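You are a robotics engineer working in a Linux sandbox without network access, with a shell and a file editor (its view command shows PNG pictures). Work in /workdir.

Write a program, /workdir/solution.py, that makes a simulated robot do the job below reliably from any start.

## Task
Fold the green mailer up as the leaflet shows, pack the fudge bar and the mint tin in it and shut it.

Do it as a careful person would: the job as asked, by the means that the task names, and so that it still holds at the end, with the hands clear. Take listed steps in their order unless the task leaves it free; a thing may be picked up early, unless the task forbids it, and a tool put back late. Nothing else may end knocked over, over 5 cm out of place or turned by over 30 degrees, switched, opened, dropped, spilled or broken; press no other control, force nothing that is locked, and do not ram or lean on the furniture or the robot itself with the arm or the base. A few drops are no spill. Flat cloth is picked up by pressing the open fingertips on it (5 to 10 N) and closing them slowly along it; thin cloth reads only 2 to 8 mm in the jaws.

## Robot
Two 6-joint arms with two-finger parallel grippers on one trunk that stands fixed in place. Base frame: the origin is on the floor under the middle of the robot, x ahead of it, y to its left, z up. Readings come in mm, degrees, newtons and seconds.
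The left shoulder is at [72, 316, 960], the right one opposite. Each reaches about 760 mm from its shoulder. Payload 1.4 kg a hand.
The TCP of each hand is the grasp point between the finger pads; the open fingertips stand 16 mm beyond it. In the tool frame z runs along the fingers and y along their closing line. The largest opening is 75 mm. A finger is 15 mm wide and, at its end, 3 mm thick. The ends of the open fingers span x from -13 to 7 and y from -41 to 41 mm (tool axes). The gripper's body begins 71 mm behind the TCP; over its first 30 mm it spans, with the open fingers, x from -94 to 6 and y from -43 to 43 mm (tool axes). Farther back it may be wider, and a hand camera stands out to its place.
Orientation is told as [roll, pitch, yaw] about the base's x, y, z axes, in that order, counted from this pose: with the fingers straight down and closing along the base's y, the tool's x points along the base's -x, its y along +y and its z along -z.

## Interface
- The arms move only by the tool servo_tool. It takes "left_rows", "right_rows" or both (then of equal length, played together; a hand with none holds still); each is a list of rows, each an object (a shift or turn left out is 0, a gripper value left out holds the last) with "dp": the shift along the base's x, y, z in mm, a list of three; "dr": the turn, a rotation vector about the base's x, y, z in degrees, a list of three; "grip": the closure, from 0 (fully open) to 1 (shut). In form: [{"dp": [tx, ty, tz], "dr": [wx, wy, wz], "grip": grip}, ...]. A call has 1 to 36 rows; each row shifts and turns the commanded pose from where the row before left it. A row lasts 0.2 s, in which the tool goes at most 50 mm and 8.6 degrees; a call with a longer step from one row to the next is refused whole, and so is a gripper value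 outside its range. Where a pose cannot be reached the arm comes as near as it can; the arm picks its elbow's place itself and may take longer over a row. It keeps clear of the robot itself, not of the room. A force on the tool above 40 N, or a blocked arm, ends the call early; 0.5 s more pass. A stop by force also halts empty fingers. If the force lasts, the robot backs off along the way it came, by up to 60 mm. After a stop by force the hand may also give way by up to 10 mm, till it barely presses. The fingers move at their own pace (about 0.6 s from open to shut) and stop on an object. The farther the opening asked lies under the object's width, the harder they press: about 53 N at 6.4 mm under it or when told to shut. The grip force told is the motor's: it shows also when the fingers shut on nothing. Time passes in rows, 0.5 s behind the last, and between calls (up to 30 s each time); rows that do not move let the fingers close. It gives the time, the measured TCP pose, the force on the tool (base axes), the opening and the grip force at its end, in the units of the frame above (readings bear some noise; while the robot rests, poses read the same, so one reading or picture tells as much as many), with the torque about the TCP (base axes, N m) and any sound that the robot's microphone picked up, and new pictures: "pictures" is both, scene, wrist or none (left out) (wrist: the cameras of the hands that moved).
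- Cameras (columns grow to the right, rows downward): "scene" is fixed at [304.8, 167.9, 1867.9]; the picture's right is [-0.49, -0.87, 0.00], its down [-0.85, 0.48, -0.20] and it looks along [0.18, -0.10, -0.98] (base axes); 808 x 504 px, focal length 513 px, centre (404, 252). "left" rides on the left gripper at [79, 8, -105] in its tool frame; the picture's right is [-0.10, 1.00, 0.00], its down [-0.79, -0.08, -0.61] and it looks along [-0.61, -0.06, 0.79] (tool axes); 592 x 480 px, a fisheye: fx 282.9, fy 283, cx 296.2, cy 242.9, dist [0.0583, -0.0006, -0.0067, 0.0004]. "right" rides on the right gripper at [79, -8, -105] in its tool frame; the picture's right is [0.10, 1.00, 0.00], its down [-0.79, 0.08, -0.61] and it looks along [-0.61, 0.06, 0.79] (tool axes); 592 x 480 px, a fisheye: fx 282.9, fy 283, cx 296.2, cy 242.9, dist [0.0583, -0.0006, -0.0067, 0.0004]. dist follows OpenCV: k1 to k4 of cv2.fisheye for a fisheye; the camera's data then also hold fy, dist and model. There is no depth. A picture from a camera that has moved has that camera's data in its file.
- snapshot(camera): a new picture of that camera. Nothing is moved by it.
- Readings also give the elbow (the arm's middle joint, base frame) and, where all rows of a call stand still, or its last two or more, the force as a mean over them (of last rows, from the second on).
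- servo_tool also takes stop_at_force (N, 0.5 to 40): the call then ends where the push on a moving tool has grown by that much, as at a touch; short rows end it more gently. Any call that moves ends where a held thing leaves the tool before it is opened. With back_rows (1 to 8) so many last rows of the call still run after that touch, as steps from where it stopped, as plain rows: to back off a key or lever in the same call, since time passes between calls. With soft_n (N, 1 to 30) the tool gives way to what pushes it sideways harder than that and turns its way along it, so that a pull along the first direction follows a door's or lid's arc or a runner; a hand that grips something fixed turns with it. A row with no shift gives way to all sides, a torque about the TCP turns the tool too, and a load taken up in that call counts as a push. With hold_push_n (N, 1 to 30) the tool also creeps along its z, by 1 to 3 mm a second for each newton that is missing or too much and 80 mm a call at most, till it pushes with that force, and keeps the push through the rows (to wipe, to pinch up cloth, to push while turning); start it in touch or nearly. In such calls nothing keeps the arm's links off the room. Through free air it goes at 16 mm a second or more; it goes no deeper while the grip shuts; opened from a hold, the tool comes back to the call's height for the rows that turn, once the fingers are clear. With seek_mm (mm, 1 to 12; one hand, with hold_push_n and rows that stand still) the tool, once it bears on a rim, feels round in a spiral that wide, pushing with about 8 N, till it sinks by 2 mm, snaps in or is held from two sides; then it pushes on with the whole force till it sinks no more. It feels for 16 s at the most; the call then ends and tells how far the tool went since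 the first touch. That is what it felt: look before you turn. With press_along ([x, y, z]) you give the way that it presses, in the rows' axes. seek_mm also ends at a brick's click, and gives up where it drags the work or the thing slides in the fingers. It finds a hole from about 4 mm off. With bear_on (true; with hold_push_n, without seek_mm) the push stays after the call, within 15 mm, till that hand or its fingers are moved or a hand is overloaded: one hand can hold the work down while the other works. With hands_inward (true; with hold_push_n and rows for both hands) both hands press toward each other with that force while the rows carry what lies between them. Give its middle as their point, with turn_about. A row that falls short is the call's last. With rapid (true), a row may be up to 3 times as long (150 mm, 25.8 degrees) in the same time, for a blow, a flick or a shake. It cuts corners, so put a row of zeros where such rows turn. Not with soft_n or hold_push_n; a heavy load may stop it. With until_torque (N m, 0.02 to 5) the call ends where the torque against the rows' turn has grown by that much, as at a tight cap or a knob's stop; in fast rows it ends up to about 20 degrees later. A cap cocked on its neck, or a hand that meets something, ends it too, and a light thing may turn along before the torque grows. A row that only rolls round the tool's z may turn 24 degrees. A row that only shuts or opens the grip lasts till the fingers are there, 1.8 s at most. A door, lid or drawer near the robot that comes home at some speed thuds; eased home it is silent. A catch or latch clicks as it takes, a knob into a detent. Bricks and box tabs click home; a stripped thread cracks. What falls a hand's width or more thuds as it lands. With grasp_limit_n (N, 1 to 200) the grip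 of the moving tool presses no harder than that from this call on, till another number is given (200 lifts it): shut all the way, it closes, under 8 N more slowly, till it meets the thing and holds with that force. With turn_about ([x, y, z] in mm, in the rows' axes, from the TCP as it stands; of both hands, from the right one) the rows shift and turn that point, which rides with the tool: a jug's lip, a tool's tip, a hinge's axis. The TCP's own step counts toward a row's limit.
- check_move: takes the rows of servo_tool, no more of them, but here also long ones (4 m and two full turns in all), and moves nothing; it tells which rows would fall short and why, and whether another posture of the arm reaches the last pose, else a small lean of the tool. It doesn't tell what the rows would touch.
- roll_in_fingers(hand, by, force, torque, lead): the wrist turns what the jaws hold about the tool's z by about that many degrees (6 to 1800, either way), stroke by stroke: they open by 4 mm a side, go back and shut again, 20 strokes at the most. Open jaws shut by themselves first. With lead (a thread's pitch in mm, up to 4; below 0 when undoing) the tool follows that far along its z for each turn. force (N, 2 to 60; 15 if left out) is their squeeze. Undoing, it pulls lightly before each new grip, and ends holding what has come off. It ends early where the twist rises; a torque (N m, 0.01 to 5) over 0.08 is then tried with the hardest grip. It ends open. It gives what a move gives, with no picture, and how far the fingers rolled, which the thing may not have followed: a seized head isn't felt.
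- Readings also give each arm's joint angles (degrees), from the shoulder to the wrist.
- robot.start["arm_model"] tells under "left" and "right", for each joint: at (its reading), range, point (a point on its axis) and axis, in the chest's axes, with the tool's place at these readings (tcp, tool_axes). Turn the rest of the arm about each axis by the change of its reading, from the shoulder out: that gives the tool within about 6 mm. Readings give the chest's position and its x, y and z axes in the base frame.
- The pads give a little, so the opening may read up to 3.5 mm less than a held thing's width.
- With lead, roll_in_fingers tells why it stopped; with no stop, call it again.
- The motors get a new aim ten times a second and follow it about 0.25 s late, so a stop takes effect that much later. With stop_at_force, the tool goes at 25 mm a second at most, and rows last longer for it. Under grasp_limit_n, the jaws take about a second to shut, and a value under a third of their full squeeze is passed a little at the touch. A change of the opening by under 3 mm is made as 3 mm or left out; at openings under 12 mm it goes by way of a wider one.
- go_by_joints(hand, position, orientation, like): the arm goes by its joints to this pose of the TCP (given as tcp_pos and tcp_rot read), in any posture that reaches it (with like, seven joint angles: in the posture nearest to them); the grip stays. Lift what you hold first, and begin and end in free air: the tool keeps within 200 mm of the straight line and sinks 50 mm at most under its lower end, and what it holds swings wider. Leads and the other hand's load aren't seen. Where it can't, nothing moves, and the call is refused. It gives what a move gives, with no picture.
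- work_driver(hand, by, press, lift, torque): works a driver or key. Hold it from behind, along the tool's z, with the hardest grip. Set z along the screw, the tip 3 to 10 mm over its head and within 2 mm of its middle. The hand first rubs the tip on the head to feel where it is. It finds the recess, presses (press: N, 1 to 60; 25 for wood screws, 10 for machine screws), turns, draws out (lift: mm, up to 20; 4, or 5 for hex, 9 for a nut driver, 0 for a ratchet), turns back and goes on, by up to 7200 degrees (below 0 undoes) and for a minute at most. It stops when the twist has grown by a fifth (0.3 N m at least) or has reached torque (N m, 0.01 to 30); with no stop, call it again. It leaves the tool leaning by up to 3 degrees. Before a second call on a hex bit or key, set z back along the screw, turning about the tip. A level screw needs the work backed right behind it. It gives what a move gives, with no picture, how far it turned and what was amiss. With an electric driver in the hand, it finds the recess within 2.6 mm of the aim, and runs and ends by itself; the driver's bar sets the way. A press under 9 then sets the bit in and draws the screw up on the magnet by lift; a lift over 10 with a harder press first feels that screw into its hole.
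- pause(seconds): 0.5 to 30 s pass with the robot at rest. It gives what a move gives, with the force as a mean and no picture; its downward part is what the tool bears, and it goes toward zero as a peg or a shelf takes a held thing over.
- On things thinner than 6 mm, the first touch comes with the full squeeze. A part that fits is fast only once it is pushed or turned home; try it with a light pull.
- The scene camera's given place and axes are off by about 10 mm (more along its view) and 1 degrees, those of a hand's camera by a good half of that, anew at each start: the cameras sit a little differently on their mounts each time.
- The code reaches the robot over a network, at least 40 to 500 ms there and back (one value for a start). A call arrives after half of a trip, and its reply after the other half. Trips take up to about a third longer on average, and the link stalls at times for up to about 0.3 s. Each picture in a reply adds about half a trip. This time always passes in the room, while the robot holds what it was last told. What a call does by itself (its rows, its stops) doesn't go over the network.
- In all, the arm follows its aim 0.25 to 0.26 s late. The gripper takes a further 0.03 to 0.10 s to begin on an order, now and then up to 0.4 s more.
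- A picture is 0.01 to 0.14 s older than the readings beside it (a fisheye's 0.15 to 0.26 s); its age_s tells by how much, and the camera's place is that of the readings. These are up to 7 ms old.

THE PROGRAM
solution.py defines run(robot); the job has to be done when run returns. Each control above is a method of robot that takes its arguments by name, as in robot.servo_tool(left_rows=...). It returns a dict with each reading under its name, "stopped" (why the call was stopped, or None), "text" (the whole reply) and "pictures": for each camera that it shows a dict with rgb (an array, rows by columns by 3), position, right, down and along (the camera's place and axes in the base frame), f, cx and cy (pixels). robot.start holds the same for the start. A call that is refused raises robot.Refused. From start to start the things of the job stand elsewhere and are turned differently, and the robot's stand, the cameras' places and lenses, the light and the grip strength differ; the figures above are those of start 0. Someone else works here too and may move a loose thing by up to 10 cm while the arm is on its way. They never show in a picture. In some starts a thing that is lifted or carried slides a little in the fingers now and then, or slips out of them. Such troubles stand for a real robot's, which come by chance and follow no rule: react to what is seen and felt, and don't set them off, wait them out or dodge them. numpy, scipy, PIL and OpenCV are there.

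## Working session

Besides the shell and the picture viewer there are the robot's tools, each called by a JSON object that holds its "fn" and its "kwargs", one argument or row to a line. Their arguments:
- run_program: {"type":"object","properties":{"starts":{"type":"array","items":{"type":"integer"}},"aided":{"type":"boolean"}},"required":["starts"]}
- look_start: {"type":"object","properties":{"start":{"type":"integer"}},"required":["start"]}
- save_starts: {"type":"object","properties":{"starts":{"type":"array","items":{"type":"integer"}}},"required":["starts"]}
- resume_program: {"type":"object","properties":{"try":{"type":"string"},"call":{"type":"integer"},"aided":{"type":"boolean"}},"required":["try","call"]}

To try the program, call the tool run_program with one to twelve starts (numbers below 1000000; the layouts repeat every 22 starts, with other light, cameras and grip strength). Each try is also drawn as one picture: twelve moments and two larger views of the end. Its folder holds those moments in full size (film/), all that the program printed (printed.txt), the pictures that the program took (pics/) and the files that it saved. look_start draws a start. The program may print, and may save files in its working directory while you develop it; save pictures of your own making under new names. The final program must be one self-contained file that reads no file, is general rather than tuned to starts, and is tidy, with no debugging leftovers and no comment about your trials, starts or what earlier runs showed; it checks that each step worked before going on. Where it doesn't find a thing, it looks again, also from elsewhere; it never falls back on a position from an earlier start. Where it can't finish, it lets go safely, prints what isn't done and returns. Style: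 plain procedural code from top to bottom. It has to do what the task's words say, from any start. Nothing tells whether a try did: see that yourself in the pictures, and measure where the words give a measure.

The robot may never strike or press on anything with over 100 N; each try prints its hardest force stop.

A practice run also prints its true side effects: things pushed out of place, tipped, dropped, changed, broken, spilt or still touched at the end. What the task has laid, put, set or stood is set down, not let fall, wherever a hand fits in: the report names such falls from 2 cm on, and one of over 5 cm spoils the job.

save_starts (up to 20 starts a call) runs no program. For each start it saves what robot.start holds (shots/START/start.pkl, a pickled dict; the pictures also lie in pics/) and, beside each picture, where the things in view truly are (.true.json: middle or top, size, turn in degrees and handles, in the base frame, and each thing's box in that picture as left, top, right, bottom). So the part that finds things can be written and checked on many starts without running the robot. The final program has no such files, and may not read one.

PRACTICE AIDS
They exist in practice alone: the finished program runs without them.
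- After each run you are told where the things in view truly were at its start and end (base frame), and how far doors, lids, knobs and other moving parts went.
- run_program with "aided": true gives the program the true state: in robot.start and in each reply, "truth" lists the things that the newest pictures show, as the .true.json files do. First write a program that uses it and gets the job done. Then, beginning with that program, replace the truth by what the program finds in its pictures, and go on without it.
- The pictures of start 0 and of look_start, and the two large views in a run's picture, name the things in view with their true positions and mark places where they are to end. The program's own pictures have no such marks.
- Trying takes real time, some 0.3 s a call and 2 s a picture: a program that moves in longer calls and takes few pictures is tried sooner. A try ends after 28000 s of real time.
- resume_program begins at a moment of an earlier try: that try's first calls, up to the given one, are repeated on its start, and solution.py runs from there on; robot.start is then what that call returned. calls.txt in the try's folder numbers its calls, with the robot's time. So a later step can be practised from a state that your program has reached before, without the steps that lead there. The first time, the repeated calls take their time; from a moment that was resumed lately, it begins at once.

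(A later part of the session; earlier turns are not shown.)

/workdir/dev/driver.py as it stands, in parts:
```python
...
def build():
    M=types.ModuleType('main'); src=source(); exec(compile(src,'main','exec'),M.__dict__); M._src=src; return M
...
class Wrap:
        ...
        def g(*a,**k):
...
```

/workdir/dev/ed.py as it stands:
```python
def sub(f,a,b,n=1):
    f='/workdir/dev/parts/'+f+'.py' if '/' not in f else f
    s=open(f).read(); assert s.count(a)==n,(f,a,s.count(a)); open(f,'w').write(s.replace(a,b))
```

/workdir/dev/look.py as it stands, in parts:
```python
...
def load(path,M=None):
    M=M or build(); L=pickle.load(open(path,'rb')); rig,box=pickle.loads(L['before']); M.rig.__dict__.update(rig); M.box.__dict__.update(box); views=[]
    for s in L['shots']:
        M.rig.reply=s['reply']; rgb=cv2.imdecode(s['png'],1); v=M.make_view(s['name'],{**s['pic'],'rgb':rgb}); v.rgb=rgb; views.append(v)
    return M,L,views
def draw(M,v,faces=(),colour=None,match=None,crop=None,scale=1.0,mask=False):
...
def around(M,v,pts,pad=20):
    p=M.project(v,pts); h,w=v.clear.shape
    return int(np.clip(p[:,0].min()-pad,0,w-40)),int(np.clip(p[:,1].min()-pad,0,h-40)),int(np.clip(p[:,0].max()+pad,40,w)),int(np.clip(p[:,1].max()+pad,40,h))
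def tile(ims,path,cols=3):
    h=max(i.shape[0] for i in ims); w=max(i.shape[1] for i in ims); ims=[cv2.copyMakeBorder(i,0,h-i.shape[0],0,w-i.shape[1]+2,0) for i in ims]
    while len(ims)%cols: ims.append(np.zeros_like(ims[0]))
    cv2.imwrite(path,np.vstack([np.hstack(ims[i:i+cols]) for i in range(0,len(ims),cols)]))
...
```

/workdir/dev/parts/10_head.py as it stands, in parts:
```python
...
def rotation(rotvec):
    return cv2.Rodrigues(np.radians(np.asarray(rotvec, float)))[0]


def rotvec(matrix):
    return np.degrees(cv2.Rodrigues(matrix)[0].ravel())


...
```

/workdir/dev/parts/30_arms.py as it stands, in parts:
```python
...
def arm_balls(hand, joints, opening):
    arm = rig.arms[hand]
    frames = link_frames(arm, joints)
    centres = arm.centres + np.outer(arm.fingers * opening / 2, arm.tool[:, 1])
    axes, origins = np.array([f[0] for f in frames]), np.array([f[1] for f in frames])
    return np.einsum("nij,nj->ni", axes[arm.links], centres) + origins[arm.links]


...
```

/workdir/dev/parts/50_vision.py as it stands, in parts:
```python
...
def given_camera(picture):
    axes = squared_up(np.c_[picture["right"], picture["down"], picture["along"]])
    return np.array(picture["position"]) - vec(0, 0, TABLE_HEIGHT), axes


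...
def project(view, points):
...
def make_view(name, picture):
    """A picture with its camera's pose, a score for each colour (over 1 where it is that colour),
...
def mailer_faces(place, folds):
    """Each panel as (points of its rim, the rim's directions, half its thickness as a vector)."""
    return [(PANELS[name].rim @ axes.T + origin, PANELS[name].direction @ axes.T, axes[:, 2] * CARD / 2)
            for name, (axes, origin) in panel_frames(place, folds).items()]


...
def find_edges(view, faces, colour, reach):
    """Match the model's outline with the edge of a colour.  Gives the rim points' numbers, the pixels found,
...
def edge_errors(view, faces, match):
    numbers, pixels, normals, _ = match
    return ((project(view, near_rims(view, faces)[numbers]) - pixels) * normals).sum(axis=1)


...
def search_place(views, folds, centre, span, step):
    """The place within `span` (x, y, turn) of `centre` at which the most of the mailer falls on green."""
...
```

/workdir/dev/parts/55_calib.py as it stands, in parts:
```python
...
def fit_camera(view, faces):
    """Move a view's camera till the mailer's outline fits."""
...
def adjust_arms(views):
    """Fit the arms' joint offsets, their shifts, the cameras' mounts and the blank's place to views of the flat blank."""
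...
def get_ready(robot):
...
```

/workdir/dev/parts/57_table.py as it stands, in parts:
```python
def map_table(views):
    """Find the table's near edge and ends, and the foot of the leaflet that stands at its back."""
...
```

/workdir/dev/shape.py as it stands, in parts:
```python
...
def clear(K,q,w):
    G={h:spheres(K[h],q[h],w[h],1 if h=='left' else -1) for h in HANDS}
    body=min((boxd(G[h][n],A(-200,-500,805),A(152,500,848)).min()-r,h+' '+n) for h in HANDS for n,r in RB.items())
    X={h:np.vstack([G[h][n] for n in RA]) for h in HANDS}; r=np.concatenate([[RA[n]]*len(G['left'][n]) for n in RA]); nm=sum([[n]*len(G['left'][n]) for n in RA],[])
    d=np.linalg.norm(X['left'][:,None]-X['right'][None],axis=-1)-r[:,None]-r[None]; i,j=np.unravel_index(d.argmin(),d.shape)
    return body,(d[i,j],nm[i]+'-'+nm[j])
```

View /tmp/a.png

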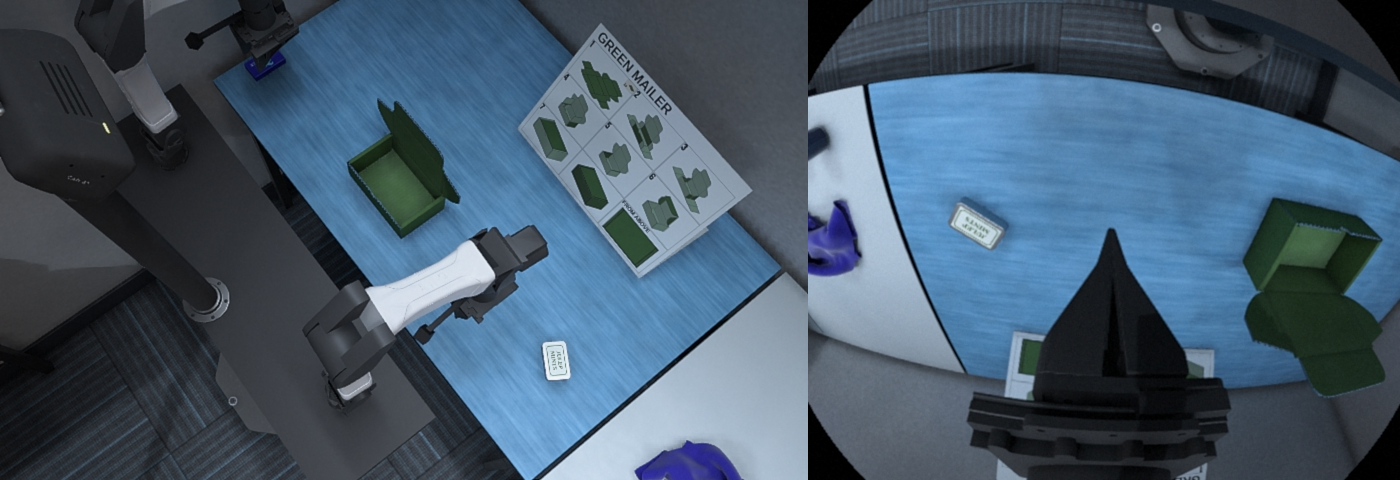

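```bash
cd /workdir && python3 - <<'EOF'
import pickle,numpy as np,cv2
L=pickle.load(open('runs/080_start33/looks/0336.pkl','rb')); 
b=cv2.imdecode(L['shots'][1]['png'],1)[...,::-1]
L=pickle.load(open('runs/080_start33/looks/0326.pkl','rb')); 
a=cv2.imdecode(L['shots'][0]['png'],1)[...,::-1]
cv2.imwrite('/tmp/a.png',np.hstack([b,a]))
EOF
grep -h "^namespace" runs/063*/log.txt runs/066*/log.txt runs/068*/log.txt runs/080*/log.txt | sed 's/np.float64//g; s/np.int64//g; s/namespace//' | tr -d '()' | paste - - | head -20; ls -d runs/063* runs/066* runs/068* runs/080* | sed 's/.*start//' | tr '\n' ' '
```

```text
near=330.0, far=805, right=-485, left=635	near=230.0, far=685, right=-645, left=485
near=290.0, far=775, right=-440, left=690	near=275.0, far=765, right=-545, left=585
near=230.0, far=685, right=-535, left=590	near=280.0, far=725, right=-635, left=490
near=280.0, far=740, right=-485, left=640	near=275.0, far=760, right=-480, left=640
near=185.0, far=605, right=-435, left=700	near=170.0, far=665, right=-535, left=590
near=230.0, far=710, right=-530, left=590	near=240.0, far=745, right=-595, left=555
near=280.0, far=765, right=-545, left=585	near=325.0, far=800, right=-380, left=640
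near=275.0, far=760, right=-480, left=640	near=190.0, far=610, right=-440, left=690
near=235.0, far=725, right=-435, left=690	near=240.0, far=745, right=-590, left=540
near=325.0, far=795, right=-390, left=635	near=145.0, far=685, right=-520, left=590
near=170.0, far=660, right=-540, left=590	near=235.0, far=720, right=-530, left=590
near=335.0, far=710, right=-585, left=535	near=230.0, far=730, right=-430, left=695
near=290.0, far=775, right=-445, left=695	near=285.0, far=725, right=-630, left=475
near=185.0, far=610, right=-450, left=695	near=245.0, far=730, right=-525, left=595
near=240.0, far=745, right=-585, left=540	near=225.0, far=700, right=-480, left=640
near=230.0, far=690, right=-640, left=490	near=280.0, far=775, right=-535, left=585
0 11 12 13 15 16 17 2 3 5 6 8 13 22 24 3 40 8 22 23 27 28 29 31 34 38 25 26 30 32 33 35 
```

View /tmp/a.png

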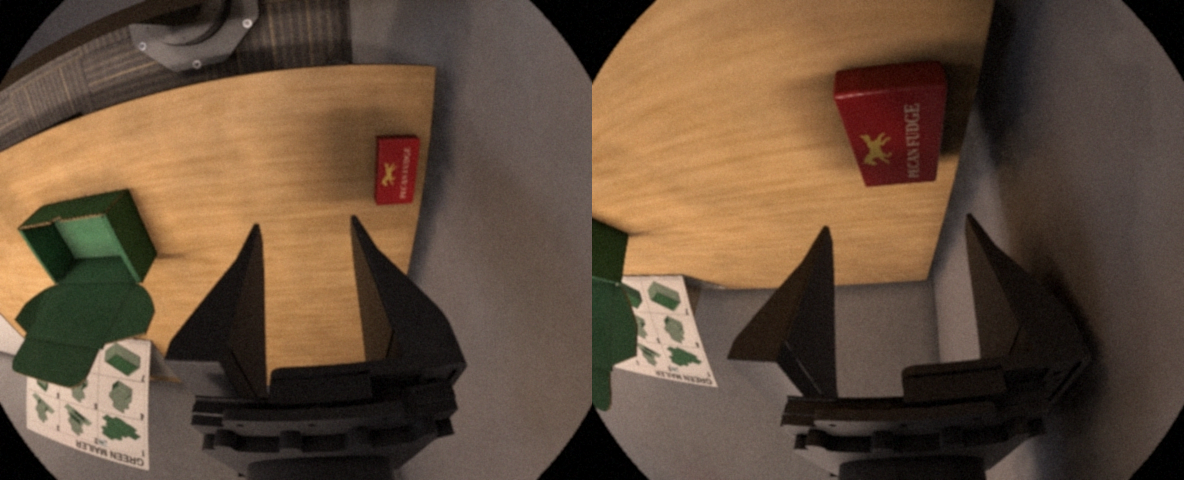

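```bash
cd /workdir && grep -h "no longer" runs/0[6-8]*/log.txt | sort | uniq -c; sed -n 1,400p runs/080_start25/log.txt | grep -E "gauge|^left|^right|CALIB" | cut -c1-200; grep -E "LOCATE" runs/080_start25/log.txt | cut -c1-60 | sed -n '1,3p;8,10p;19,22p'; cat dev/parts/50_vision.py
```

```text
      1 PRINT While packing the fudge bar: the fudge bar is no longer where it was.
      1 PRINT While packing the mint tin: the mint tin is no longer where it was.
      3 PRINT While putting the mint tin aside: the mint tin is no longer where it was.
gauge (array([312.,  99., -96.]), array([313. ,  97.2, -96.5])) 15
left [ 0.1 -0.4  1.5 -2.3  0.3 -2.7] [ 1.3 -1.7  3.3] [ 0.2 -0.5 -0.7] [ 7.2  7.3 -0.9]
right [ 0.1  0.4  0.1 -0.6  0.6 -4.8] [-0.2  0.5  1.4] [ 0.9  0.6 -0.7] [-1.1  2.6 -1.6]
40 CALIBRATE n=20 cpu15  
45 LOCATE n=3 cpu1 315,95,-97 err 2.4,-2.1,0.0  fudg 447,393
58 LOCATE n=3 cpu1 315,95,-96 err 2.2,-2.1,0.0  fudg 350,434
71 LOCATE n=3 cpu1 316,95,-96 err 2.9,-2.0,0.1  mint 354,-41
121 LOCATE n=3 cpu2 342,-40,-4 err 4.9,-1.0,0.2  fudg 350,43
140 LOCATE n=3 cpu2 325,-37,-5 err -10.6,-1.6,1.0 F=25/20 B=
182 LOCATE n=7 cpu14 344,-38,-7 err 6.3,1.1,0.1 F=20/20 B=80
394 LOCATE n=5 cpu5 397,4,-90 err -1.2,3.8,1.3 L=0/0 T=4/1 r
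419 LOCATE n=3 cpu2 359,9,-88 err -38.0,6.8,2.1 L=-5/1 T=10/
436 LOCATE n=3 cpu2 354,12,-87 err -38.5,7.9,3.5 L=-0/1 T=68
459 LOCATE n=5 cpu6 340,20,-88 err -30.0,14.9,4.5 L=3/2 T=73
# ---------------------------------------------------------------- seeing

ITEMS = {"fudge bar": vec(85, 48, 18), "mint tin": vec(76, 48, 18)}
FINGER_POINTS = np.array([[6.0, -39.0, -1.6], [6.0, 39.0, -1.6]])


def given_camera(picture):
    axes = squared_up(np.c_[picture["right"], picture["down"], picture["along"]])
    return np.array(picture["position"]) - vec(0, 0, TABLE_HEIGHT), axes


def hand_camera(hand, joints):
    arm = rig.arms[hand]
    position, axes = true_pose(arm, joints)
    return position + axes @ arm.camera[0], axes @ arm.camera[1]


def project(view, points):
    lens = view.lens
    local = (points - view.camera[0]) @ view.camera[1]
    radius = np.hypot(local[..., 0], local[..., 1]) + 1e-9
    angle = np.arctan2(radius, local[..., 2])
    if "dist" in lens:
        spread = angle * np.polyval([*lens["dist"][::-1], 1], np.minimum(angle, 1.5) ** 2)
    else:
        spread = np.tan(np.minimum(angle, 1.4))
    focal = vec(lens["f"], lens.get("fy", lens["f"]))
    return local[..., :2] * (spread / radius)[..., None] * focal + vec(lens["cx"] - 0.5, lens["cy"] - 0.5)


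def sample(image, pixels, order=0):
    return map_coordinates(image, [pixels[..., 1], pixels[..., 0]], order=order, cval=0)


def closed(image, size):
    """The image with its thin dark lines filled in."""
    return cv2.morphologyEx(image.astype(np.float32), cv2.MORPH_CLOSE, cv2.getStructuringElement(cv2.MORPH_ELLIPSE, (size, size)))


def make_view(name, picture):
    """A picture with its camera's pose, a score for each colour (over 1 where it is that colour),
    and the pixels that no arm hides."""
    view = SimpleNamespace(name=name, lens={k: v for k, v in picture.items() if k != "rgb"},
                           joints={hand: joints_now(hand) for hand in HANDS})
    view.camera = rig.scene_camera if name == "scene" else hand_camera(name, view.joints[name])
    red, green, blue = cv2.split(cv2.GaussianBlur(picture["rgb"].astype(np.float32), (0, 0), 0.7))
    total = red + green + blue + 25
    warmth, redness, pinkness = (red - blue) / total, (red - green) / total, (red + blue - 2 * green) / total
    like_wood = (warmth > 0.1) & (redness > 0.02) & (redness < 0.17) & (total > 200)
    wood_warmth, wood_pinkness, wood_total = (np.median(measure[like_wood]) if like_wood.sum() > 500 else usual
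                                              for measure, usual in ((warmth, 0.18), (pinkness, -0.03), (total, 450)))
    mailer, fudge = np.minimum(-pinkness / 0.11, 1.2 - redness / 0.05), (pinkness - wood_pinkness) / 0.09
    neither = 2 - np.maximum(mailer, fudge)
    view.colour = {
        "mailer": closed(mailer, 5),
        "table": np.minimum((warmth - wood_warmth + 0.18) / 0.1, neither),
        "fudge bar": fudge,
        "mint tin": np.minimum((wood_warmth - warmth) / 0.08, np.minimum(neither, total / wood_total / 0.42)),
    }
    view.brightness = total / wood_total

    view.clear = np.ones(total.shape, np.uint8)
    if name != "scene":
        view.clear[:] = 0
        cv2.circle(view.clear, (round(picture["cx"]), round(picture["cy"])), 305, 1, -1)
        view.clear[385:] = 0
    for hand, arm in rig.arms.items():
        balls = arm_balls(hand, view.joints[hand] + arm.offsets, width_now(hand)) + arm.shift
        distances = np.linalg.norm(balls - view.camera[0], axis=1)
        ahead = (balls - view.camera[0]) @ view.camera[1][:, 2] > 0.3 * distances
        for pixel, radius, distance, shows in zip(project(view, balls), arm.radii, distances, ahead):
            if shows and distance > 62 and not (hand == name and radius > 16):
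                size = picture["f"] * (radius + (0 if hand == name else 6)) / distance
                cv2.circle(view.clear, tuple(pixel.round().astype(int).tolist()), int(size) + 2, 0, -1)
    return view


def take_views(*names):
    return [make_view(name, rig.robot.snapshot(camera=name)["pictures"][name]) for name in names]


def mailer_faces(place, folds):
    """Each panel as (points of its rim, the rim's directions, half its thickness as a vector)."""
    return [(PANELS[name].rim @ axes.T + origin, PANELS[name].direction @ axes.T, axes[:, 2] * CARD / 2)
            for name, (axes, origin) in panel_frames(place, folds).items()]


def make_cuboid(size):
    square = np.array([[-1, -1], [1, -1], [1, 1], [-1, 1]])
    return [along_outline(np.insert(square, axis, side, axis=1) * (size - vec(1, 1, 1)) / 2 + vec(0, 0, size[2] / 2), 6.0)
            for axis in range(3) for side in (-1, 1)]


TIN_TOP = [(x * a, y * b, 17.5) for x, y in ((1, 1), (-1, 1), (-1, -1), (1, -1))
           for a, b in ((37.5, 17), (35.5, 21.5), (31, 23.5))[::x * y]]
COLOURED_FACES = {"fudge bar": make_cuboid(ITEMS["fudge bar"]), "mint tin": [along_outline(np.array(TIN_TOP), 4.0)]}


def item_faces(name, place, height=0.0):
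    axes = yawed(place[2])
    return [(rim @ axes.T + vec(place[0], place[1], height), direction @ axes.T, np.zeros(3))
            for rim, direction in COLOURED_FACES[name]]


def item_points(name, place):
    return np.vstack([face[0] for face in item_faces(name, place)])


def near_rims(view, faces):
    return np.vstack([rim + half * np.sign((view.camera[0] - rim[0]) @ half) for rim, _, half in faces])


def silhouette(view, faces, shrink=1):
    mask = np.zeros([(n + shrink - 1) // shrink for n in view.clear.shape], np.uint8)
    pixels = (project(view, np.vstack([face[0] for face in faces])) * 8 / shrink).round().astype(np.int32)
    for polygon in np.split(pixels, np.cumsum([len(face[0]) for face in faces])[:-1]):
        cv2.fillPoly(mask, [polygon], 1, shift=3)
    return mask


def find_edges(view, faces, colour, reach):
    """Match the model's outline with the edge of a colour.  Gives the rim points' numbers, the pixels found,
    the outward directions there, and how many points should have shown."""
    points = near_rims(view, faces)
    pixels = project(view, points)
    along = project(view, points + np.vstack([face[1] for face in faces])) - pixels
    lengths = np.linalg.norm(along, axis=1)
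    normals = np.c_[along[:, 1], -along[:, 0]] / (lengths[:, None] + 1e-9)
    mask = silhouette(view, faces)
    sides = [sum(sample(mask, pixels + s * d * normals) for d in (3, 5)) for s in (1, -1)]
    normals *= np.where(sides[0] > sides[1], -1, 1)[:, None]
    shows = (np.abs(sides[0].astype(int) - sides[1]) == 2) & (lengths > 0.12)
    shows &= (sample(view.clear, pixels + 4 * normals) > 0) & (sample(view.clear, pixels - 4 * normals) > 0)
    numbers = np.flatnonzero(shows)

    steps = np.arange(-reach - 3, reach + 3.01, 0.5)
    probes = pixels[numbers, None] + steps[:, None] * normals[numbers, None]
    score, free = sample(view.colour[colour], probes, 1), sample(view.clear, probes) > 0
    k = np.arange(6, len(steps) - 6)
    crossing = (score[:, k] >= 1) & (score[:, k + 1] < 1) & (score[:, k - 4] > 1.1) & (score[:, k + 6] < 0.9)
    cost = np.where(crossing & free[:, k + 6], np.abs(steps[k]), np.inf)
    rows = np.flatnonzero(np.isfinite(cost.min(axis=1)))
    best = k[cost[rows].argmin(axis=1)]
    offsets = steps[best] + 0.5 * (score[rows, best] - 1) / (score[rows, best] - score[rows, best + 1])
    found = numbers[rows]
    return found, pixels[found] + offsets[:, None] * normals[found], normals[found], len(numbers)


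def edge_errors(view, faces, match):
    numbers, pixels, normals, _ = match
    return ((project(view, near_rims(view, faces)[numbers]) - pixels) * normals).sum(axis=1)


def fit_outline(views, model, guess, spread, colour, reaches, swaying=()):
    """Adjust the numbers that `model` turns into faces, and the aim of the swaying views' cameras, till the outline
    lies on the colour's edges.  Gives the numbers, and the share of the outline that was found where it should be."""
    count, cameras = len(guess), [view.camera for view in swaying]
    values = guess = np.r_[guess, np.zeros(3 * len(swaying))]
    spread = np.r_[spread, np.full(3 * len(swaying), 0.3)]
    for reach in reaches:
        faces = model(values[:count])
        matches = [find_edges(view, faces, colour, reach) for view in views]

        def misfit(trial):
            for view, (position, axes), sway in zip(swaying, cameras, trial[count:].reshape(-1, 3)):
                view.camera = position, rotation(sway) @ axes
            faces = model(trial[:count])
            return np.concatenate([edge_errors(view, faces, match) for view, match in zip(views, matches)]
                                  + [(trial - guess) / spread])

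        values = least_squares(misfit, values, loss="cauchy", f_scale=reach / 3, x_scale=spread, max_nfev=12).x
        errors = misfit(values)[:-len(values)]
    return values[:count], (np.abs(errors) < 2.5).sum() / max(20, sum(match[3] for match in matches))


def greenness(view, for_items):
    """1 where a view shows the mailer's colour, `for_items` for the items' colours, -1 for others, 0 where it shows nothing."""
    item = (view.colour["fudge bar"] > 1) | (view.colour["mint tin"] > 1)
    return np.where(closed(view.colour["mailer"] > 1, 7), 1, np.where(item, for_items, -1)).astype(np.float32) * view.clear


def search_place(views, folds, centre, span, step):
    """The place within `span` (x, y, turn) of `centre` at which the most of the mailer falls on green."""
    points = np.vstack([mailer_points((0, 0, 0), folds)[::9], mailer_points((0, 0, 0), folds, "rim")[::9]])
    grid = np.mgrid[-span[0]:span[0] + 1:step, -span[1]:span[1] + 1:step, 0:1].reshape(3, -1).T + vec(*centre[:2], 0)
    maps = [cv2.GaussianBlur(greenness(view, 0), (0, 0), 3) for view in views]
    best = (-np.inf, None)
    for turn in centre[2] + np.arange(-span[2], span[2] + 1, step / 2):
        placed = grid[:, None] + points @ yawed(turn).T
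        scores = sum(sample(image, project(view, placed)).mean(axis=1) for view, image in zip(views, maps))
        if scores.max() > best[0]:
            best = scores.max(), vec(*grid[scores.argmax(), :2], wrap(turn))
    return best[1]
```

```bash
cd /workdir && cat dev/look.py | head -30; python3 dev/look.py runs/080_start25/looks/0419.pkl mailer m
```

```text
"""load a saved look (looks/NNNN.pkl) and redo / draw it offline"""
import sys; sys.path.insert(0,'/workdir/dev')
import pickle,numpy as np,cv2,glob,types
from driver import build,fm,short
def load(path,M=None):
    M=M or build(); L=pickle.load(open(path,'rb')); rig,box=pickle.loads(L['before']); M.rig.__dict__.update(rig); M.box.__dict__.update(box); views=[]
    for s in L['shots']:
        M.rig.reply=s['reply']; rgb=cv2.imdecode(s['png'],1); v=M.make_view(s['name'],{**s['pic'],'rgb':rgb}); v.rgb=rgb; views.append(v)
    return M,L,views
def draw(M,v,faces=(),colour=None,match=None,crop=None,scale=1.0,mask=False):
    im=v.rgb[...,::-1].copy()
    if mask: im=np.dstack([np.clip(v.colour[colour]*100,0,255).astype(np.uint8)]*3)
    im[v.clear==0]=im[v.clear==0]//2+np.array([60,0,60],np.uint8)
    if crop is None: crop=(0,0,im.shape[1],im.shape[0])
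    x0,y0,x1,y1=crop; im=cv2.resize(im[y0:y1,x0:x1],None,fx=scale,fy=scale,interpolation=cv2.INTER_CUBIC)
    f=lambda p:tuple((((p-(x0,y0))+0.5)*scale).round().astype(int).tolist())
    for fs,c in faces:
        for p in M.project(v,M.near_rims(v,fs)): cv2.circle(im,f(p),0 if scale<2 else 1,c,-1)
    if match is not None:
        for p in match[1]: cv2.circle(im,f(p),1,(255,255,0),-1)
    return im
def around(M,v,pts,pad=20):
    p=M.project(v,pts); h,w=v.clear.shape
    return int(np.clip(p[:,0].min()-pad,0,w-40)),int(np.clip(p[:,1].min()-pad,0,h-40)),int(np.clip(p[:,0].max()+pad,40,w)),int(np.clip(p[:,1].max()+pad,40,h))
def tile(ims,path,cols=3):
    h=max(i.shape[0] for i in ims); w=max(i.shape[1] for i in ims); ims=[cv2.copyMakeBorder(i,0,h-i.shape[0],0,w-i.shape[1]+2,0) for i in ims]
    while len(ims)%cols: ims.append(np.zeros_like(ims[0]))
    cv2.imwrite(path,np.vstack([np.hstack(ims[i:i+cols]) for i in range(0,len(ims),cols)]))
if __name__=='__main__':
    M,L,views=load(sys.argv[1]); T=L['truth']; what=sys.argv[2] if len(sys.argv)>2 else 'mailer'; ims=[]; views=views[:3]
```

View /tmp/look.png

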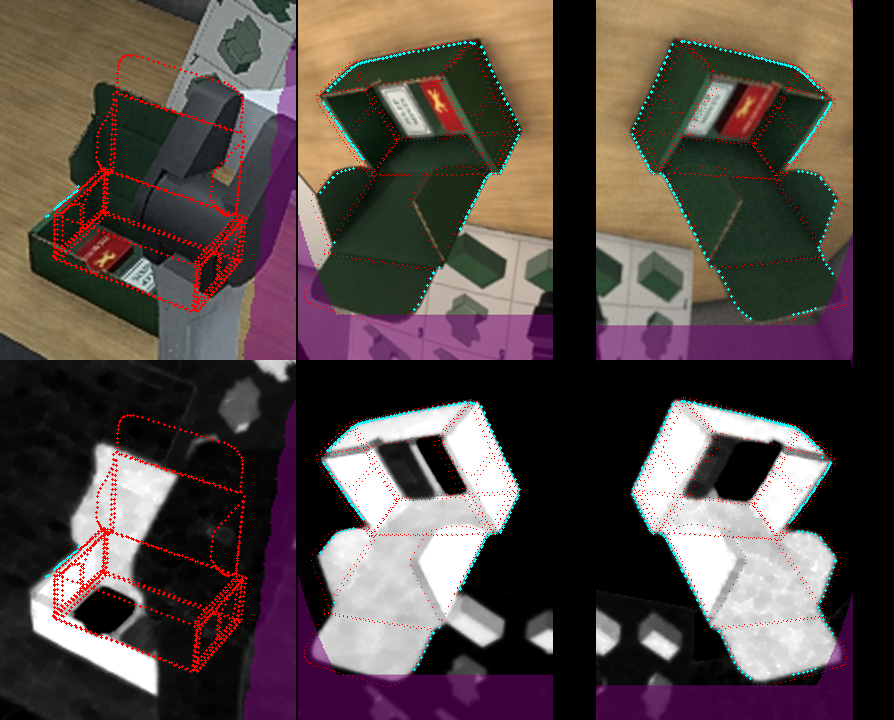

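```bash
cd /workdir && sed -n '1,96p;109,140p' dev/parts/55_calib.py; python3 - <<'EOF'
import sys; sys.path.insert(0,'dev')
import driver,pickle,glob,numpy as np
M=driver.build()
for d in sorted(glob.glob('runs/06[368]*')+glob.glob('runs/080*')):
    try: rig,box,_=pickle.load(open(d+'/s00.pkl','rb'))
    except Exception: continue
    L=pickle.load(open(sorted(glob.glob(d+'/looks/*'))[1],'rb')); g=M.given_camera(L['shots'][0]['pic']); c=rig['scene_camera']
    print(d[5:].replace('start',''),np.round(c[0]-g[0]).astype(int).tolist(),'%.1f'%np.linalg.norm(M.rotvec(c[1]@g[1].T)),end=' | ')
EOF
```

```text
# ---------------------------------------------------------------- learning where the hands truly are

def fit_camera(view, faces):
    """Move a view's camera till the mailer's outline fits."""
    for reach in (24, 16, 10, 6, 4, 3):
        match = find_edges(view, faces, "mailer", reach)
        position, axes = view.camera

        def misfit(change):
            view.camera = position + change[:3], rotation(change[3:]) @ axes
            return np.r_[edge_errors(view, faces, match), change * reach * vec(1, 1, 1, 5, 5, 5) / 100]

        errors = misfit(least_squares(misfit, np.zeros(6), loss="cauchy", f_scale=reach / 4, max_nfev=15).x)
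    return match if (np.abs(errors[:-6]) < 2).sum() > max(60, 0.6 * match[3]) else None


def find_fingertips(views):
    """The pixels of the open fingers' ends: the tops of what is dark in all of a hand's views."""
    backdrop = np.mean([view.brightness for view in views], axis=0)
    tips = []
    for left in (185, 320):
        window = cv2.resize(backdrop[165:265, left:left + 100], None, fx=4, fy=4, interpolation=cv2.INTER_CUBIC)
        dark = window < 0.5 * (np.percentile(window, 3) + np.percentile(window[:120], 20))
        _, labels, stats, _ = cv2.connectedComponentsWithStats(dark.astype(np.uint8))
        rows, columns = np.nonzero(labels == 1 + stats[1:, cv2.CC_STAT_AREA].argmax())
        top = rows < rows.min() + 8
        tips.append((vec(columns[top].mean(), rows[top].mean()) - 1.5) / 4 + (left, 165))
    if not 130 < np.linalg.norm(tips[0] - tips[1]) < 190:
        raise Failed("the fingertips don't show in the hand's camera")
    return np.array(tips)


def adjust_arms(views):
    """Fit the arms' joint offsets, their shifts, the cameras' mounts and the blank's place to views of the flat blank."""
    flat = dict.fromkeys(PANELS, 0.0)
    faces = mailer_faces(box.place, flat)
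    matches = []
    for view in views:
        seen_at = search_place([view], flat, box.place, (60, 60, 15), 10)
        turn = yawed(box.place[2] - seen_at[2])
        view.camera = vec(*box.place[:2], 0) + turn @ (view.camera[0] - vec(*seen_at[:2], 0)), turn @ view.camera[1]
        matches.append(fit_camera(view, faces))
    views, matches = [v for v, m in zip(views, matches) if m], [m for m in matches if m]
    if min(sum(view.name == hand for view in views) for hand in HANDS) < 4:
        raise Failed("the hands' cameras don't see enough of the mailer")
    tips = {hand: find_fingertips([view for view in views if view.name == hand]) for hand in HANDS}
    lenses = {view.name: view.lens for view in views}
    place = box.place.copy()
    spread = np.r_[np.tile(np.repeat([0.7, 3, 12, 10, 0.7, 1.5], 3), 2), 30, 30, 5]

    def misfit(change):
        errors = [change / spread]
        for hand, own in zip(HANDS, (change[:18], change[18:36])):
            arm = rig.arms[hand]
            arm.offsets, arm.shift, arm.tip_shift = own[:6], own[6:9], own[15:]
            arm.camera = arm.mount[0] + own[9:12], arm.mount[1] @ rotation(own[12:15])
            in_tool = SimpleNamespace(lens=lenses[hand], camera=arm.camera)
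            errors.append(2 * (project(in_tool, FINGER_POINTS) - tips[hand]).ravel())
        box.place = place + change[36:]
        faces = mailer_faces(box.place, flat)
        for view, match in zip(views, matches):
            view.camera = hand_camera(view.name, view.joints[view.name])
            errors.append(0.3 * edge_errors(view, faces, match))
        return np.concatenate(errors)

    change = least_squares(misfit, np.zeros(39), x_scale=spread, max_nfev=8).x
    change = least_squares(misfit, change, x_scale=spread, loss="soft_l1", max_nfev=10).x
    if np.median(np.abs(misfit(change)[47:])) > 0.3 * 1.6:
        raise Failed("the hands' pictures don't agree with each other")
    return views


def lookout_poses(hand, count):
    """Poses, as unlike each other as can be, from which the hand's camera looks at the flat blank."""
    arm, obstacles, target = rig.arms[hand], obstacle_points(), on_box(0, 50, 0)
    options = []
    for heading in range(-75, 76, 25):
        for lean in (-15, 10, 30, 50):
            for back in (-20, 0, 20):
                axes = tool_axes(heading, SIDE[hand] * lean, back)
                sight = axes @ arm.mount[1] @ unit(vec(0, -0.25, 1))
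                for distance in (260, 330, 400):
                    position = target - distance * sight - axes @ arm.mount[0]
                    joints = posture(hand, (position, axes)) if sight[2] < -0.5 and position[2] > 70 else None
                    if joints is not None and min(room_clearance(hand, joints, OPEN, obstacles) - 25,
                                                  self_clearance(hand, joints, OPEN)) > 15:
                        options.append((joints, (position, axes)))
                        break
    chosen = []
    while options and len(chosen) < count:
        taken = [arm.aim] + [joints for joints, _ in chosen]
        novelty = [min(np.linalg.norm((joints - other) * vec(1, 1, 1, 1, 1, 0.5)) for other in taken) for joints, _ in options]
        chosen.append(options.pop(int(np.argmax(novelty))))
    return [pose for _, pose in sorted(chosen, key=lambda option: option[0][5])]



def calibrate(count):
    """Find the flat blank, and use it as a target for both hands' cameras.  Gives their views."""
    for hand in HANDS:
        rest(hand)
    first = take_views("scene", *HANDS)
    box.place = search_place(first, box.folds, vec(420, 50, 0), (220, 380, 180), 20)
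    views = []
    for hand in HANDS:
        for pose in lookout_poses(hand, count):
            travel(hand, stop(*pose, OPEN), hold=0.4)
            views += take_views(hand)
        rest(hand)
    scene, = take_views("scene")
    near = cv2.dilate(silhouette(scene, mailer_faces(box.place, box.folds)), np.ones((25, 25))) * scene.clear * first[0].clear
    before, after = ((view.colour["mailer"] > 1) & (near > 0) for view in (first[0], scene))
    if (before != after).sum() > 0.04 * after.sum():
        raise Failed("the blank has been moved")
    views = adjust_arms(views)
    if fit_camera(scene, mailer_faces(box.place, box.folds)):
        rig.scene_camera = scene.camera
    return views


063_0 [-23, 0, 14] 0.8 | 063_11 [2, 15, 8] 1.0 | 063_12 [-5, -6, 9] 1.0 | 063_13 [5, -24, 0] 2.0 | 063_15 [-13, -2, 17] 0.6 | 063_16 [-4, -6, 8] 0.5 | 063_17 [-2, -4, 42] 1.2 | 063_2 [-7, -9, 28] 0.6 | 063_3 [2, 17, 7] 1.6 | 063_5 [-5, -2, -5] 0.6 | 063_6 [4, 1, 4] 0.8 | 063_8 [-6, -7, 5] 1.4 | 066_13 [4, -19, 1] 1.9 | 066_22 [-23, -5, 33] 1.3 | 066_24 [-7, 3, 2] 0.7 | 066_3 [1, 14, 7] 1.5 | 066_40 [6, -4, 9] 1.2 | 066_8 [-3, -7, 5] 1.4 | 068_22 [-23, -6, 33] 1.3 | 068_23 [-15, -1, 12] 1.1 | 068_27 [-30, -10, 25] 0.5 | 068_28 [-5, 0, 12] 0.7 | 068_29 [0, -16, 2] 1.0 | 068_31 [-5, 0, 30] 0.3 | 068_34 [6, -9, 8] 0.9 | 068_38 [-11, -18, 14] 0.8 | 080_25 [-251, 131, -201] 10.5 | 080_26 [-17, -4, 15] 0.7 | 080_30 [11, 3, -4] 0.8 | 080_32 [14, 0, -4] 1.3 | 080_33 [-10, -20, 17] 1.4 | 080_35 [-6, -22, 18] 0.8 | 
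```

```bash
cd /workdir && python3 - <<'EOF'
import sys; sys.path.insert(0,'dev')
import pickle,numpy as np,cv2
from look import *
M,L,views=load('runs/080_start25/looks/0040.pkl')
rig,box,_=pickle.load(open('runs/080_start25/s00.pkl','rb'))
v=views[-1]; print(v.name,v.camera[0],v.lens['f'])
faces=M.mailer_faces(M.vec(313,97.2,-96.5),box['folds'])
c=around(M,v,np.vstack([f[0] for f in faces]),40)
a=draw(M,v,[(faces,(0,0,255))],crop=c,scale=1.3)
m=M.fit_camera(v,faces); print(len(m[0]),m[3])
b=draw(M,v,[(faces,(0,0,255))],'mailer',m,crop=c,scale=1.3,mask=True)
tile([a,b],'/tmp/a.png',2)
EOF
```

```text
scene [-573.7 -716.7 1198.7] 692.4
137 164
```

View /tmp/a.png

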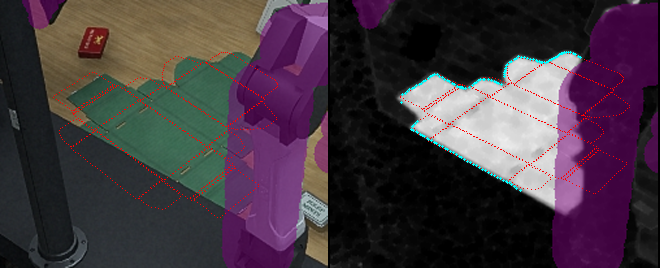

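```bash
cd /workdir && cat > /tmp/trunk.py <<'EOF'
import sys; sys.path.insert(0,'/workdir/dev')
import pickle,numpy as np,cv2,types
from look import *
ims=[]
BOX=eval(sys.argv[1])
for n in map(int,sys.argv[2:]):
    M=build(); st=pickle.load(open(f'/workdir/shots/{n}/start.pkl','rb')); M.get_ready(types.SimpleNamespace(start=st))
    v=M.make_view('scene',st['pictures']['scene']); im=np.ascontiguousarray((255*(st['pictures']['scene']['rgb'][...,::-1]/255)**0.7).astype(np.uint8))
    for lo,hi in BOX:
        c=np.array([[x,y,z] for x in (lo[0],hi[0]) for y in (lo[1],hi[1]) for z in (lo[2],hi[2])],float)
        cv2.polylines(im,[cv2.convexHull(M.project(v,c).round().astype(np.int32))],True,(0,0,255),2)
    ims.append(cv2.resize(im,None,fx=.5,fy=.5,interpolation=cv2.INTER_AREA))
tile(ims,'/tmp/a.png',3)
EOF
python3 - <<'EOF'
import pickle,numpy as np
for n in range(20):
    p=pickle.load(open(f'/workdir/shots/{n}/start.pkl','rb'))['pictures']['scene']; print(n,np.round(p['position']).astype(int).tolist(),end='; ')
EOF
```

```text
0 [305, 168, 1868]; 1 [205, -175, 1772]; 2 [343, -98, 1811]; 3 [-108, 97, 2010]; 4 [158, 164, 1807]; 5 [231, 48, 1799]; 6 [295, 6, 1774]; 7 [272, -105, 1810]; 8 [195, 196, 1844]; 9 [260, -192, 1844]; 10 [265, 23, 1778]; 11 [225, -207, 1848]; 12 [294, 42, 1807]; 13 [174, -45, 2146]; 14 [236, -237, 1791]; 15 [240, -8, 1762]; 16 [-3, -691, 1440]; 17 [174, 12, 2161]; 18 [282, -143, 1813]; 19 [79, -5, 1807]; 
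```

{"fn": "save_starts", "kwargs": {
  "starts": [44,45,46,47,48,49,50,51,52,53,54,55,56,57,58,59,60,61,62,63]
}}

```text
shots/44: start.pkl, pics/000_scene.true.json, pics/000_right.true.json, pics/000_left.true.json
shots/45: start.pkl, pics/000_scene.true.json, pics/000_right.true.json, pics/000_left.true.json
shots/46: start.pkl, pics/000_scene.true.json, pics/000_right.true.json, pics/000_left.true.json
shots/47: start.pkl, pics/000_scene.true.json, pics/000_right.true.json, pics/000_left.true.json
shots/48: start.pkl, pics/000_scene.true.json, pics/000_right.true.json, pics/000_left.true.json
shots/49: start.pkl, pics/000_scene.true.json, pics/000_right.true.json, pics/000_left.true.json
shots/50: start.pkl, pics/000_scene.true.json, pics/000_right.true.json, pics/000_left.true.json
shots/51: start.pkl, pics/000_scene.true.json, pics/000_right.true.json, pics/000_left.true.json
shots/52: start.pkl, pics/000_scene.true.json, pics/000_right.true.json, pics/000_left.true.json
shots/53: start.pkl, pics/000_scene.true.json, pics/000_right.true.json, pics/000_left.true.json
shots/54: start.pkl, pics/000_scene.true.json, pics/000_right.true.json, pics/000_left.true.json
shots/55: start.pkl, pics/000_scene.true.json, pics/000_right.true.json, pics/000_left.true.json
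shots/56: start.pkl, pics/000_scene.true.json, pics/000_right.true.json, pics/000_left.true.json
shots/57: start.pkl, pics/000_scene.true.json, pics/000_right.true.json, pics/000_left.true.json
shots/58: start.pkl, pics/000_scene.true.json, pics/000_right.true.json, pics/000_left.true.json
shots/59: start.pkl, pics/000_scene.true.json, pics/000_right.true.json, pics/000_left.true.json
shots/60: start.pkl, pics/000_scene.true.json, pics/000_right.true.json, pics/000_left.true.json
shots/61: start.pkl, pics/000_scene.true.json, pics/000_right.true.json, pics/000_left.true.json
shots/62: start.pkl, pics/000_scene.true.json, pics/000_right.true.json, pics/000_left.true.json
shots/63: start.pkl, pics/000_scene.true.json, pics/000_right.true.json, pics/000_left.true.json
```

{"fn": "save_starts", "kwargs": {
  "starts": [66,67,68,69,70,71,72,73,74,75,76,77,78,79,80,81,82,83,84,25]
}}

```text
shots/66: start.pkl, pics/000_scene.true.json, pics/000_right.true.json, pics/000_left.true.json
shots/67: start.pkl, pics/000_scene.true.json, pics/000_right.true.json, pics/000_left.true.json
shots/68: start.pkl, pics/000_scene.true.json, pics/000_right.true.json, pics/000_left.true.json
shots/69: start.pkl, pics/000_scene.true.json, pics/000_right.true.json, pics/000_left.true.json
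shots/70: start.pkl, pics/000_scene.true.json, pics/000_right.true.json, pics/000_left.true.json
shots/71: start.pkl, pics/000_scene.true.json, pics/000_right.true.json, pics/000_left.true.json
shots/72: start.pkl, pics/000_scene.true.json, pics/000_right.true.json, pics/000_left.true.json
shots/73: start.pkl, pics/000_scene.true.json, pics/000_right.true.json, pics/000_left.true.json
shots/74: start.pkl, pics/000_scene.true.json, pics/000_right.true.json, pics/000_left.true.json
shots/75: start.pkl, pics/000_scene.true.json, pics/000_right.true.json, pics/000_left.true.json
shots/76: start.pkl, pics/000_scene.true.json, pics/000_right.true.json, pics/000_left.true.json
shots/77: start.pkl, pics/000_scene.true.json, pics/000_right.true.json, pics/000_left.true.json
shots/78: start.pkl, pics/000_scene.true.json, pics/000_right.true.json, pics/000_left.true.json
shots/79: start.pkl, pics/000_scene.true.json, pics/000_right.true.json, pics/000_left.true.json
shots/80: start.pkl, pics/000_scene.true.json, pics/000_right.true.json, pics/000_left.true.json
shots/81: start.pkl, pics/000_scene.true.json, pics/000_right.true.json, pics/000_left.true.json
shots/82: start.pkl, pics/000_scene.true.json, pics/000_right.true.json, pics/000_left.true.json
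shots/83: start.pkl, pics/000_scene.true.json, pics/000_right.true.json, pics/000_left.true.json
shots/84: start.pkl, pics/000_scene.true.json, pics/000_right.true.json, pics/000_left.true.json
shots/25: start.pkl, pics/000_scene.true.json, pics/000_right.true.json, pics/000_left.true.json
```

```bash
cd /workdir && python3 - <<'EOF'
import pickle,numpy as np,glob,os
for n in sorted(map(int,os.listdir('shots'))):
    p=pickle.load(open(f'/workdir/shots/{n}/start.pkl','rb'))['pictures']['scene']; q=np.round(p['position']).astype(int)
    if not(100<q[0]<400 and abs(q[1])<260 and 1700<q[2]<1900): print(n,q.tolist(),round(p['f']),end='; ')
EOF
```

```text
3 [-108, 97, 2010] 692; 13 [174, -45, 2146] 692; 16 [-3, -691, 1440] 692; 17 [174, 12, 2161] 692; 19 [79, -5, 1807] 676; 25 [-574, -717, 1939] 692; 44 [19, 287, 2137] 692; 46 [318, -285, 1768] 692; 48 [252, -585, 1604] 494; 51 [36, -307, 1668] 692; 52 [-18, -104, 2097] 692; 53 [115, 277, 2196] 692; 54 [-71, -1011, 1169] 692; 55 [207, -313, 1830] 504; 58 [118, -270, 1812] 667; 59 [243, -355, 1739] 586; 71 [-6, -243, 2068] 692; 75 [148, -381, 1702] 677; 77 [53, -440, 2132] 692; 80 [-39, -312, 2076] 692; 81 [238, -290, 1762] 584; 84 [-5, 209, 2126] 692; 
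```

```bash
cd /workdir && python3 /tmp/trunk.py "[((-200,-500,65),(152,500,108)),((-40,-45,100),(50,45,900))]" 3 13 16 25 44 52 54 71 77 80 84 51
```

```text
(no output)
```

View /tmp/a.png

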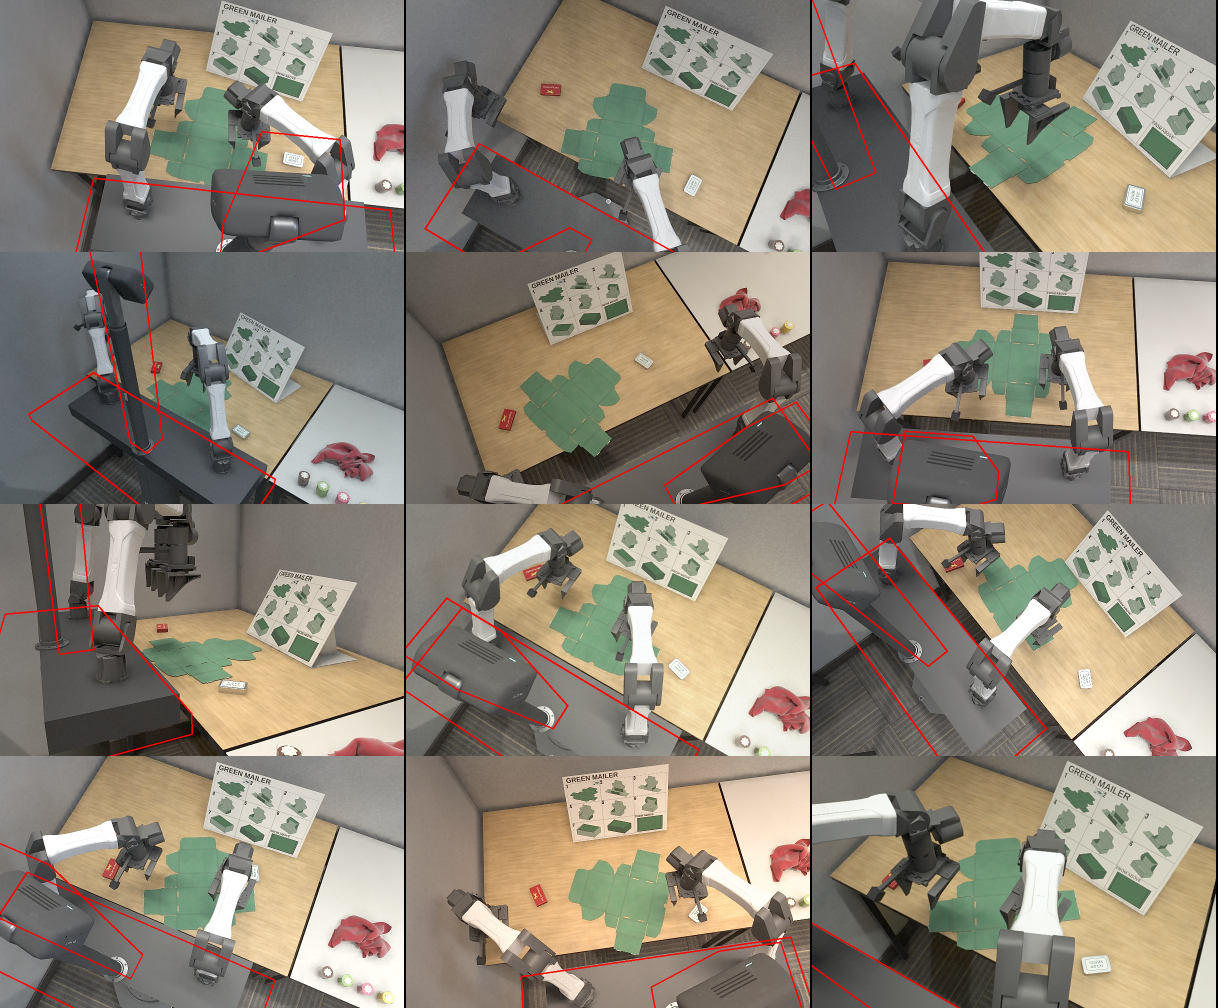

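```bash
cd /workdir && python3 - <<'EOF'
import sys; sys.path.insert(0,'dev')
from ed import sub
sub('50_vision','''FINGER_POINTS = np.array([[6.0, -39.0, -1.6], [6.0, 39.0, -1.6]])
''','''FINGER_POINTS = np.array([[6.0, -39.0, -1.6], [6.0, 39.0, -1.6]])
TRUNK_PARTS = [np.array(np.meshgrid(*spans), float).reshape(3, -1).T for spans in (
    ((-100, 165), (-490, 490), (60, 110)), ((-45, 45), (-45, 45), (110, 780)), ((-70, 60), (-120, 120), (760, 900)))]
''')
sub('50_vision','''    if name != "scene":
        view.clear[:] = 0
''','''    if name == "scene":
        for corners in TRUNK_PARTS:
            cv2.fillConvexPoly(view.clear, cv2.convexHull(project(view, corners).astype(np.int32)), 0)
    else:
        view.clear[:] = 0
''')
sub('55_calib','''    for reach in (24, 16, 10, 6, 4, 3):
        match = find_edges(view, faces, "mailer", reach)
        position, axes = view.camera

        def misfit(change):
            view.camera = position + change[:3], rotation(change[3:]) @ axes
            return np.r_[edge_errors(view, faces, match), change * reach * vec(1, 1, 1, 5, 5, 5) / 100]

        errors = misfit(least_squares(misfit, np.zeros(6), loss="cauchy", f_scale=reach / 4, max_nfev=15).x)
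''','''    (position, axes), change = view.camera, np.zeros(6)
    for reach in (24, 16, 10, 6, 4, 3):
        match = find_edges(view, faces, "mailer", reach)

        def misfit(trial):
            view.camera = position + trial[:3], rotation(trial[3:]) @ axes
            return np.r_[edge_errors(view, faces, match), trial * reach * vec(1, 1, 1, 5, 5, 5) / 100]

        change = least_squares(misfit, change, loss="cauchy", f_scale=reach / 4, max_nfev=15).x
        errors = misfit(change)
''')
EOF
cat > /tmp/recal.py <<'EOF'
import sys; sys.path.insert(0,'/workdir/dev')
import pickle,glob,numpy as np
from look import *
def one(d):
    f=sorted(glob.glob(d+'/looks/*'))[0]; M,L,views=load(f); rig,box,_=pickle.load(open(d+'/s00.pkl','rb'))
    first=views[:3]; M.box.place=M.search_place(first,M.box.folds,M.vec(420,50,0),(220,380,180),20); M.map_table(first); t=M.rig.table; T=rig['table']
    ext=max((M.arm_balls('left',v.joints['left'],75)[:,1]+M.rig.arms['left'].radii).max() for v in views[3:-1] if v.name=='left')
    hv=M.adjust_arms(views[3:-1]); v=views[-1]; g=v.camera; m=M.fit_camera(v,M.mailer_faces(M.box.place,M.box.folds)); c=v.camera
    do=max(np.abs(M.rig.arms[h].offsets-rig['arms'][h].offsets).max() for h in M.HANDS)
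    return '%s left %d/%d far %d/%d ext %d n%d do%.1f %s %.1f %s'%(d[5:].replace('start',''),t.left,T.left,t.far,T.far,ext,len(hv),do,np.round(c[0]-g[0]).astype(int).tolist(),np.linalg.norm(M.rotvec(c[1]@g[1].T)),m and '%d/%d'%(len(m[0]),m[3]))
if __name__=='__main__':
    from multiprocessing import Pool
    print('\n'.join(Pool(2).map(one,sys.argv[1:])))
EOF
OMP_NUM_THREADS=1 python3 /tmp/recal.py runs/063_start{5,11,16,17} runs/066_start{3,13,24} runs/068* runs/080*
```

```text
063_5 left 585/590 far 725/665 ext 338 n15 do0.0 [-5, -2, -5] 0.6 267/274
063_11 left 480/485 far 690/685 ext 335 n16 do0.0 [0, 12, 7] 1.1 238/246
063_16 left 490/490 far 830/725 ext 337 n14 do0.3 [-4, -6, 8] 0.5 154/157
063_17 left 635/640 far 750/740 ext 454 n16 do0.0 [-2, -4, 42] 1.2 243/251
066_3 left 705/690 far 615/610 ext 414 n16 do0.0 [0, 7, 7] 1.2 157/160
066_13 left 585/585 far 770/765 ext 375 n16 do0.0 [3, -14, 1] 1.8 263/270
066_24 left 620/640 far 755/760 ext 473 n16 do0.0 [-7, 3, 3] 0.8 263/271
068_22 left 625/635 far 780/795 ext 518 n14 do0.0 [-22, -6, 33] 1.2 256/259
068_23 left 555/590 far 675/685 ext 363 n14 do0.0 [-14, -1, 13] 1.1 233/238
068_27 left 585/590 far 660/660 ext 337 n16 do0.0 [-29, -10, 25] 0.4 265/273
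068_28 left 560/590 far 730/720 ext 497 n16 do0.1 [-5, 0, 12] 0.7 269/279
068_29 left 545/535 far 715/710 ext 338 n16 do0.0 [-1, -14, 3] 1.0 263/271
068_31 left 660/695 far 720/730 ext 475 n16 do0.0 [-5, 1, 30] 0.3 265/271
068_34 left 690/695 far 770/775 ext 412 n16 do0.0 [6, -8, 8] 0.9 260/269
068_38 left 490/475 far 790/725 ext 336 n14 do0.1 [-11, -17, 14] 0.8 269/274
080_25 left 660/695 far 625/610 ext 401 n15 do0.0 [-9, 14, 0] 1.0 94/97
080_26 left 585/595 far 720/730 ext 391 n16 do0.0 [-17, -3, 15] 0.7 222/226
080_30 left 525/540 far 720/745 ext 335 n16 do0.0 [10, 3, -5] 0.8 251/255
080_32 left 625/640 far 685/700 ext 359 n16 do0.0 [13, 0, -5] 1.3 261/266
080_33 left 485/490 far 680/690 ext 338 n16 do0.0 [-9, -18, 18] 1.4 181/185
080_35 left 580/585 far 770/775 ext 368 n16 do0.0 [-6, -21, 18] 0.7 265/274
```

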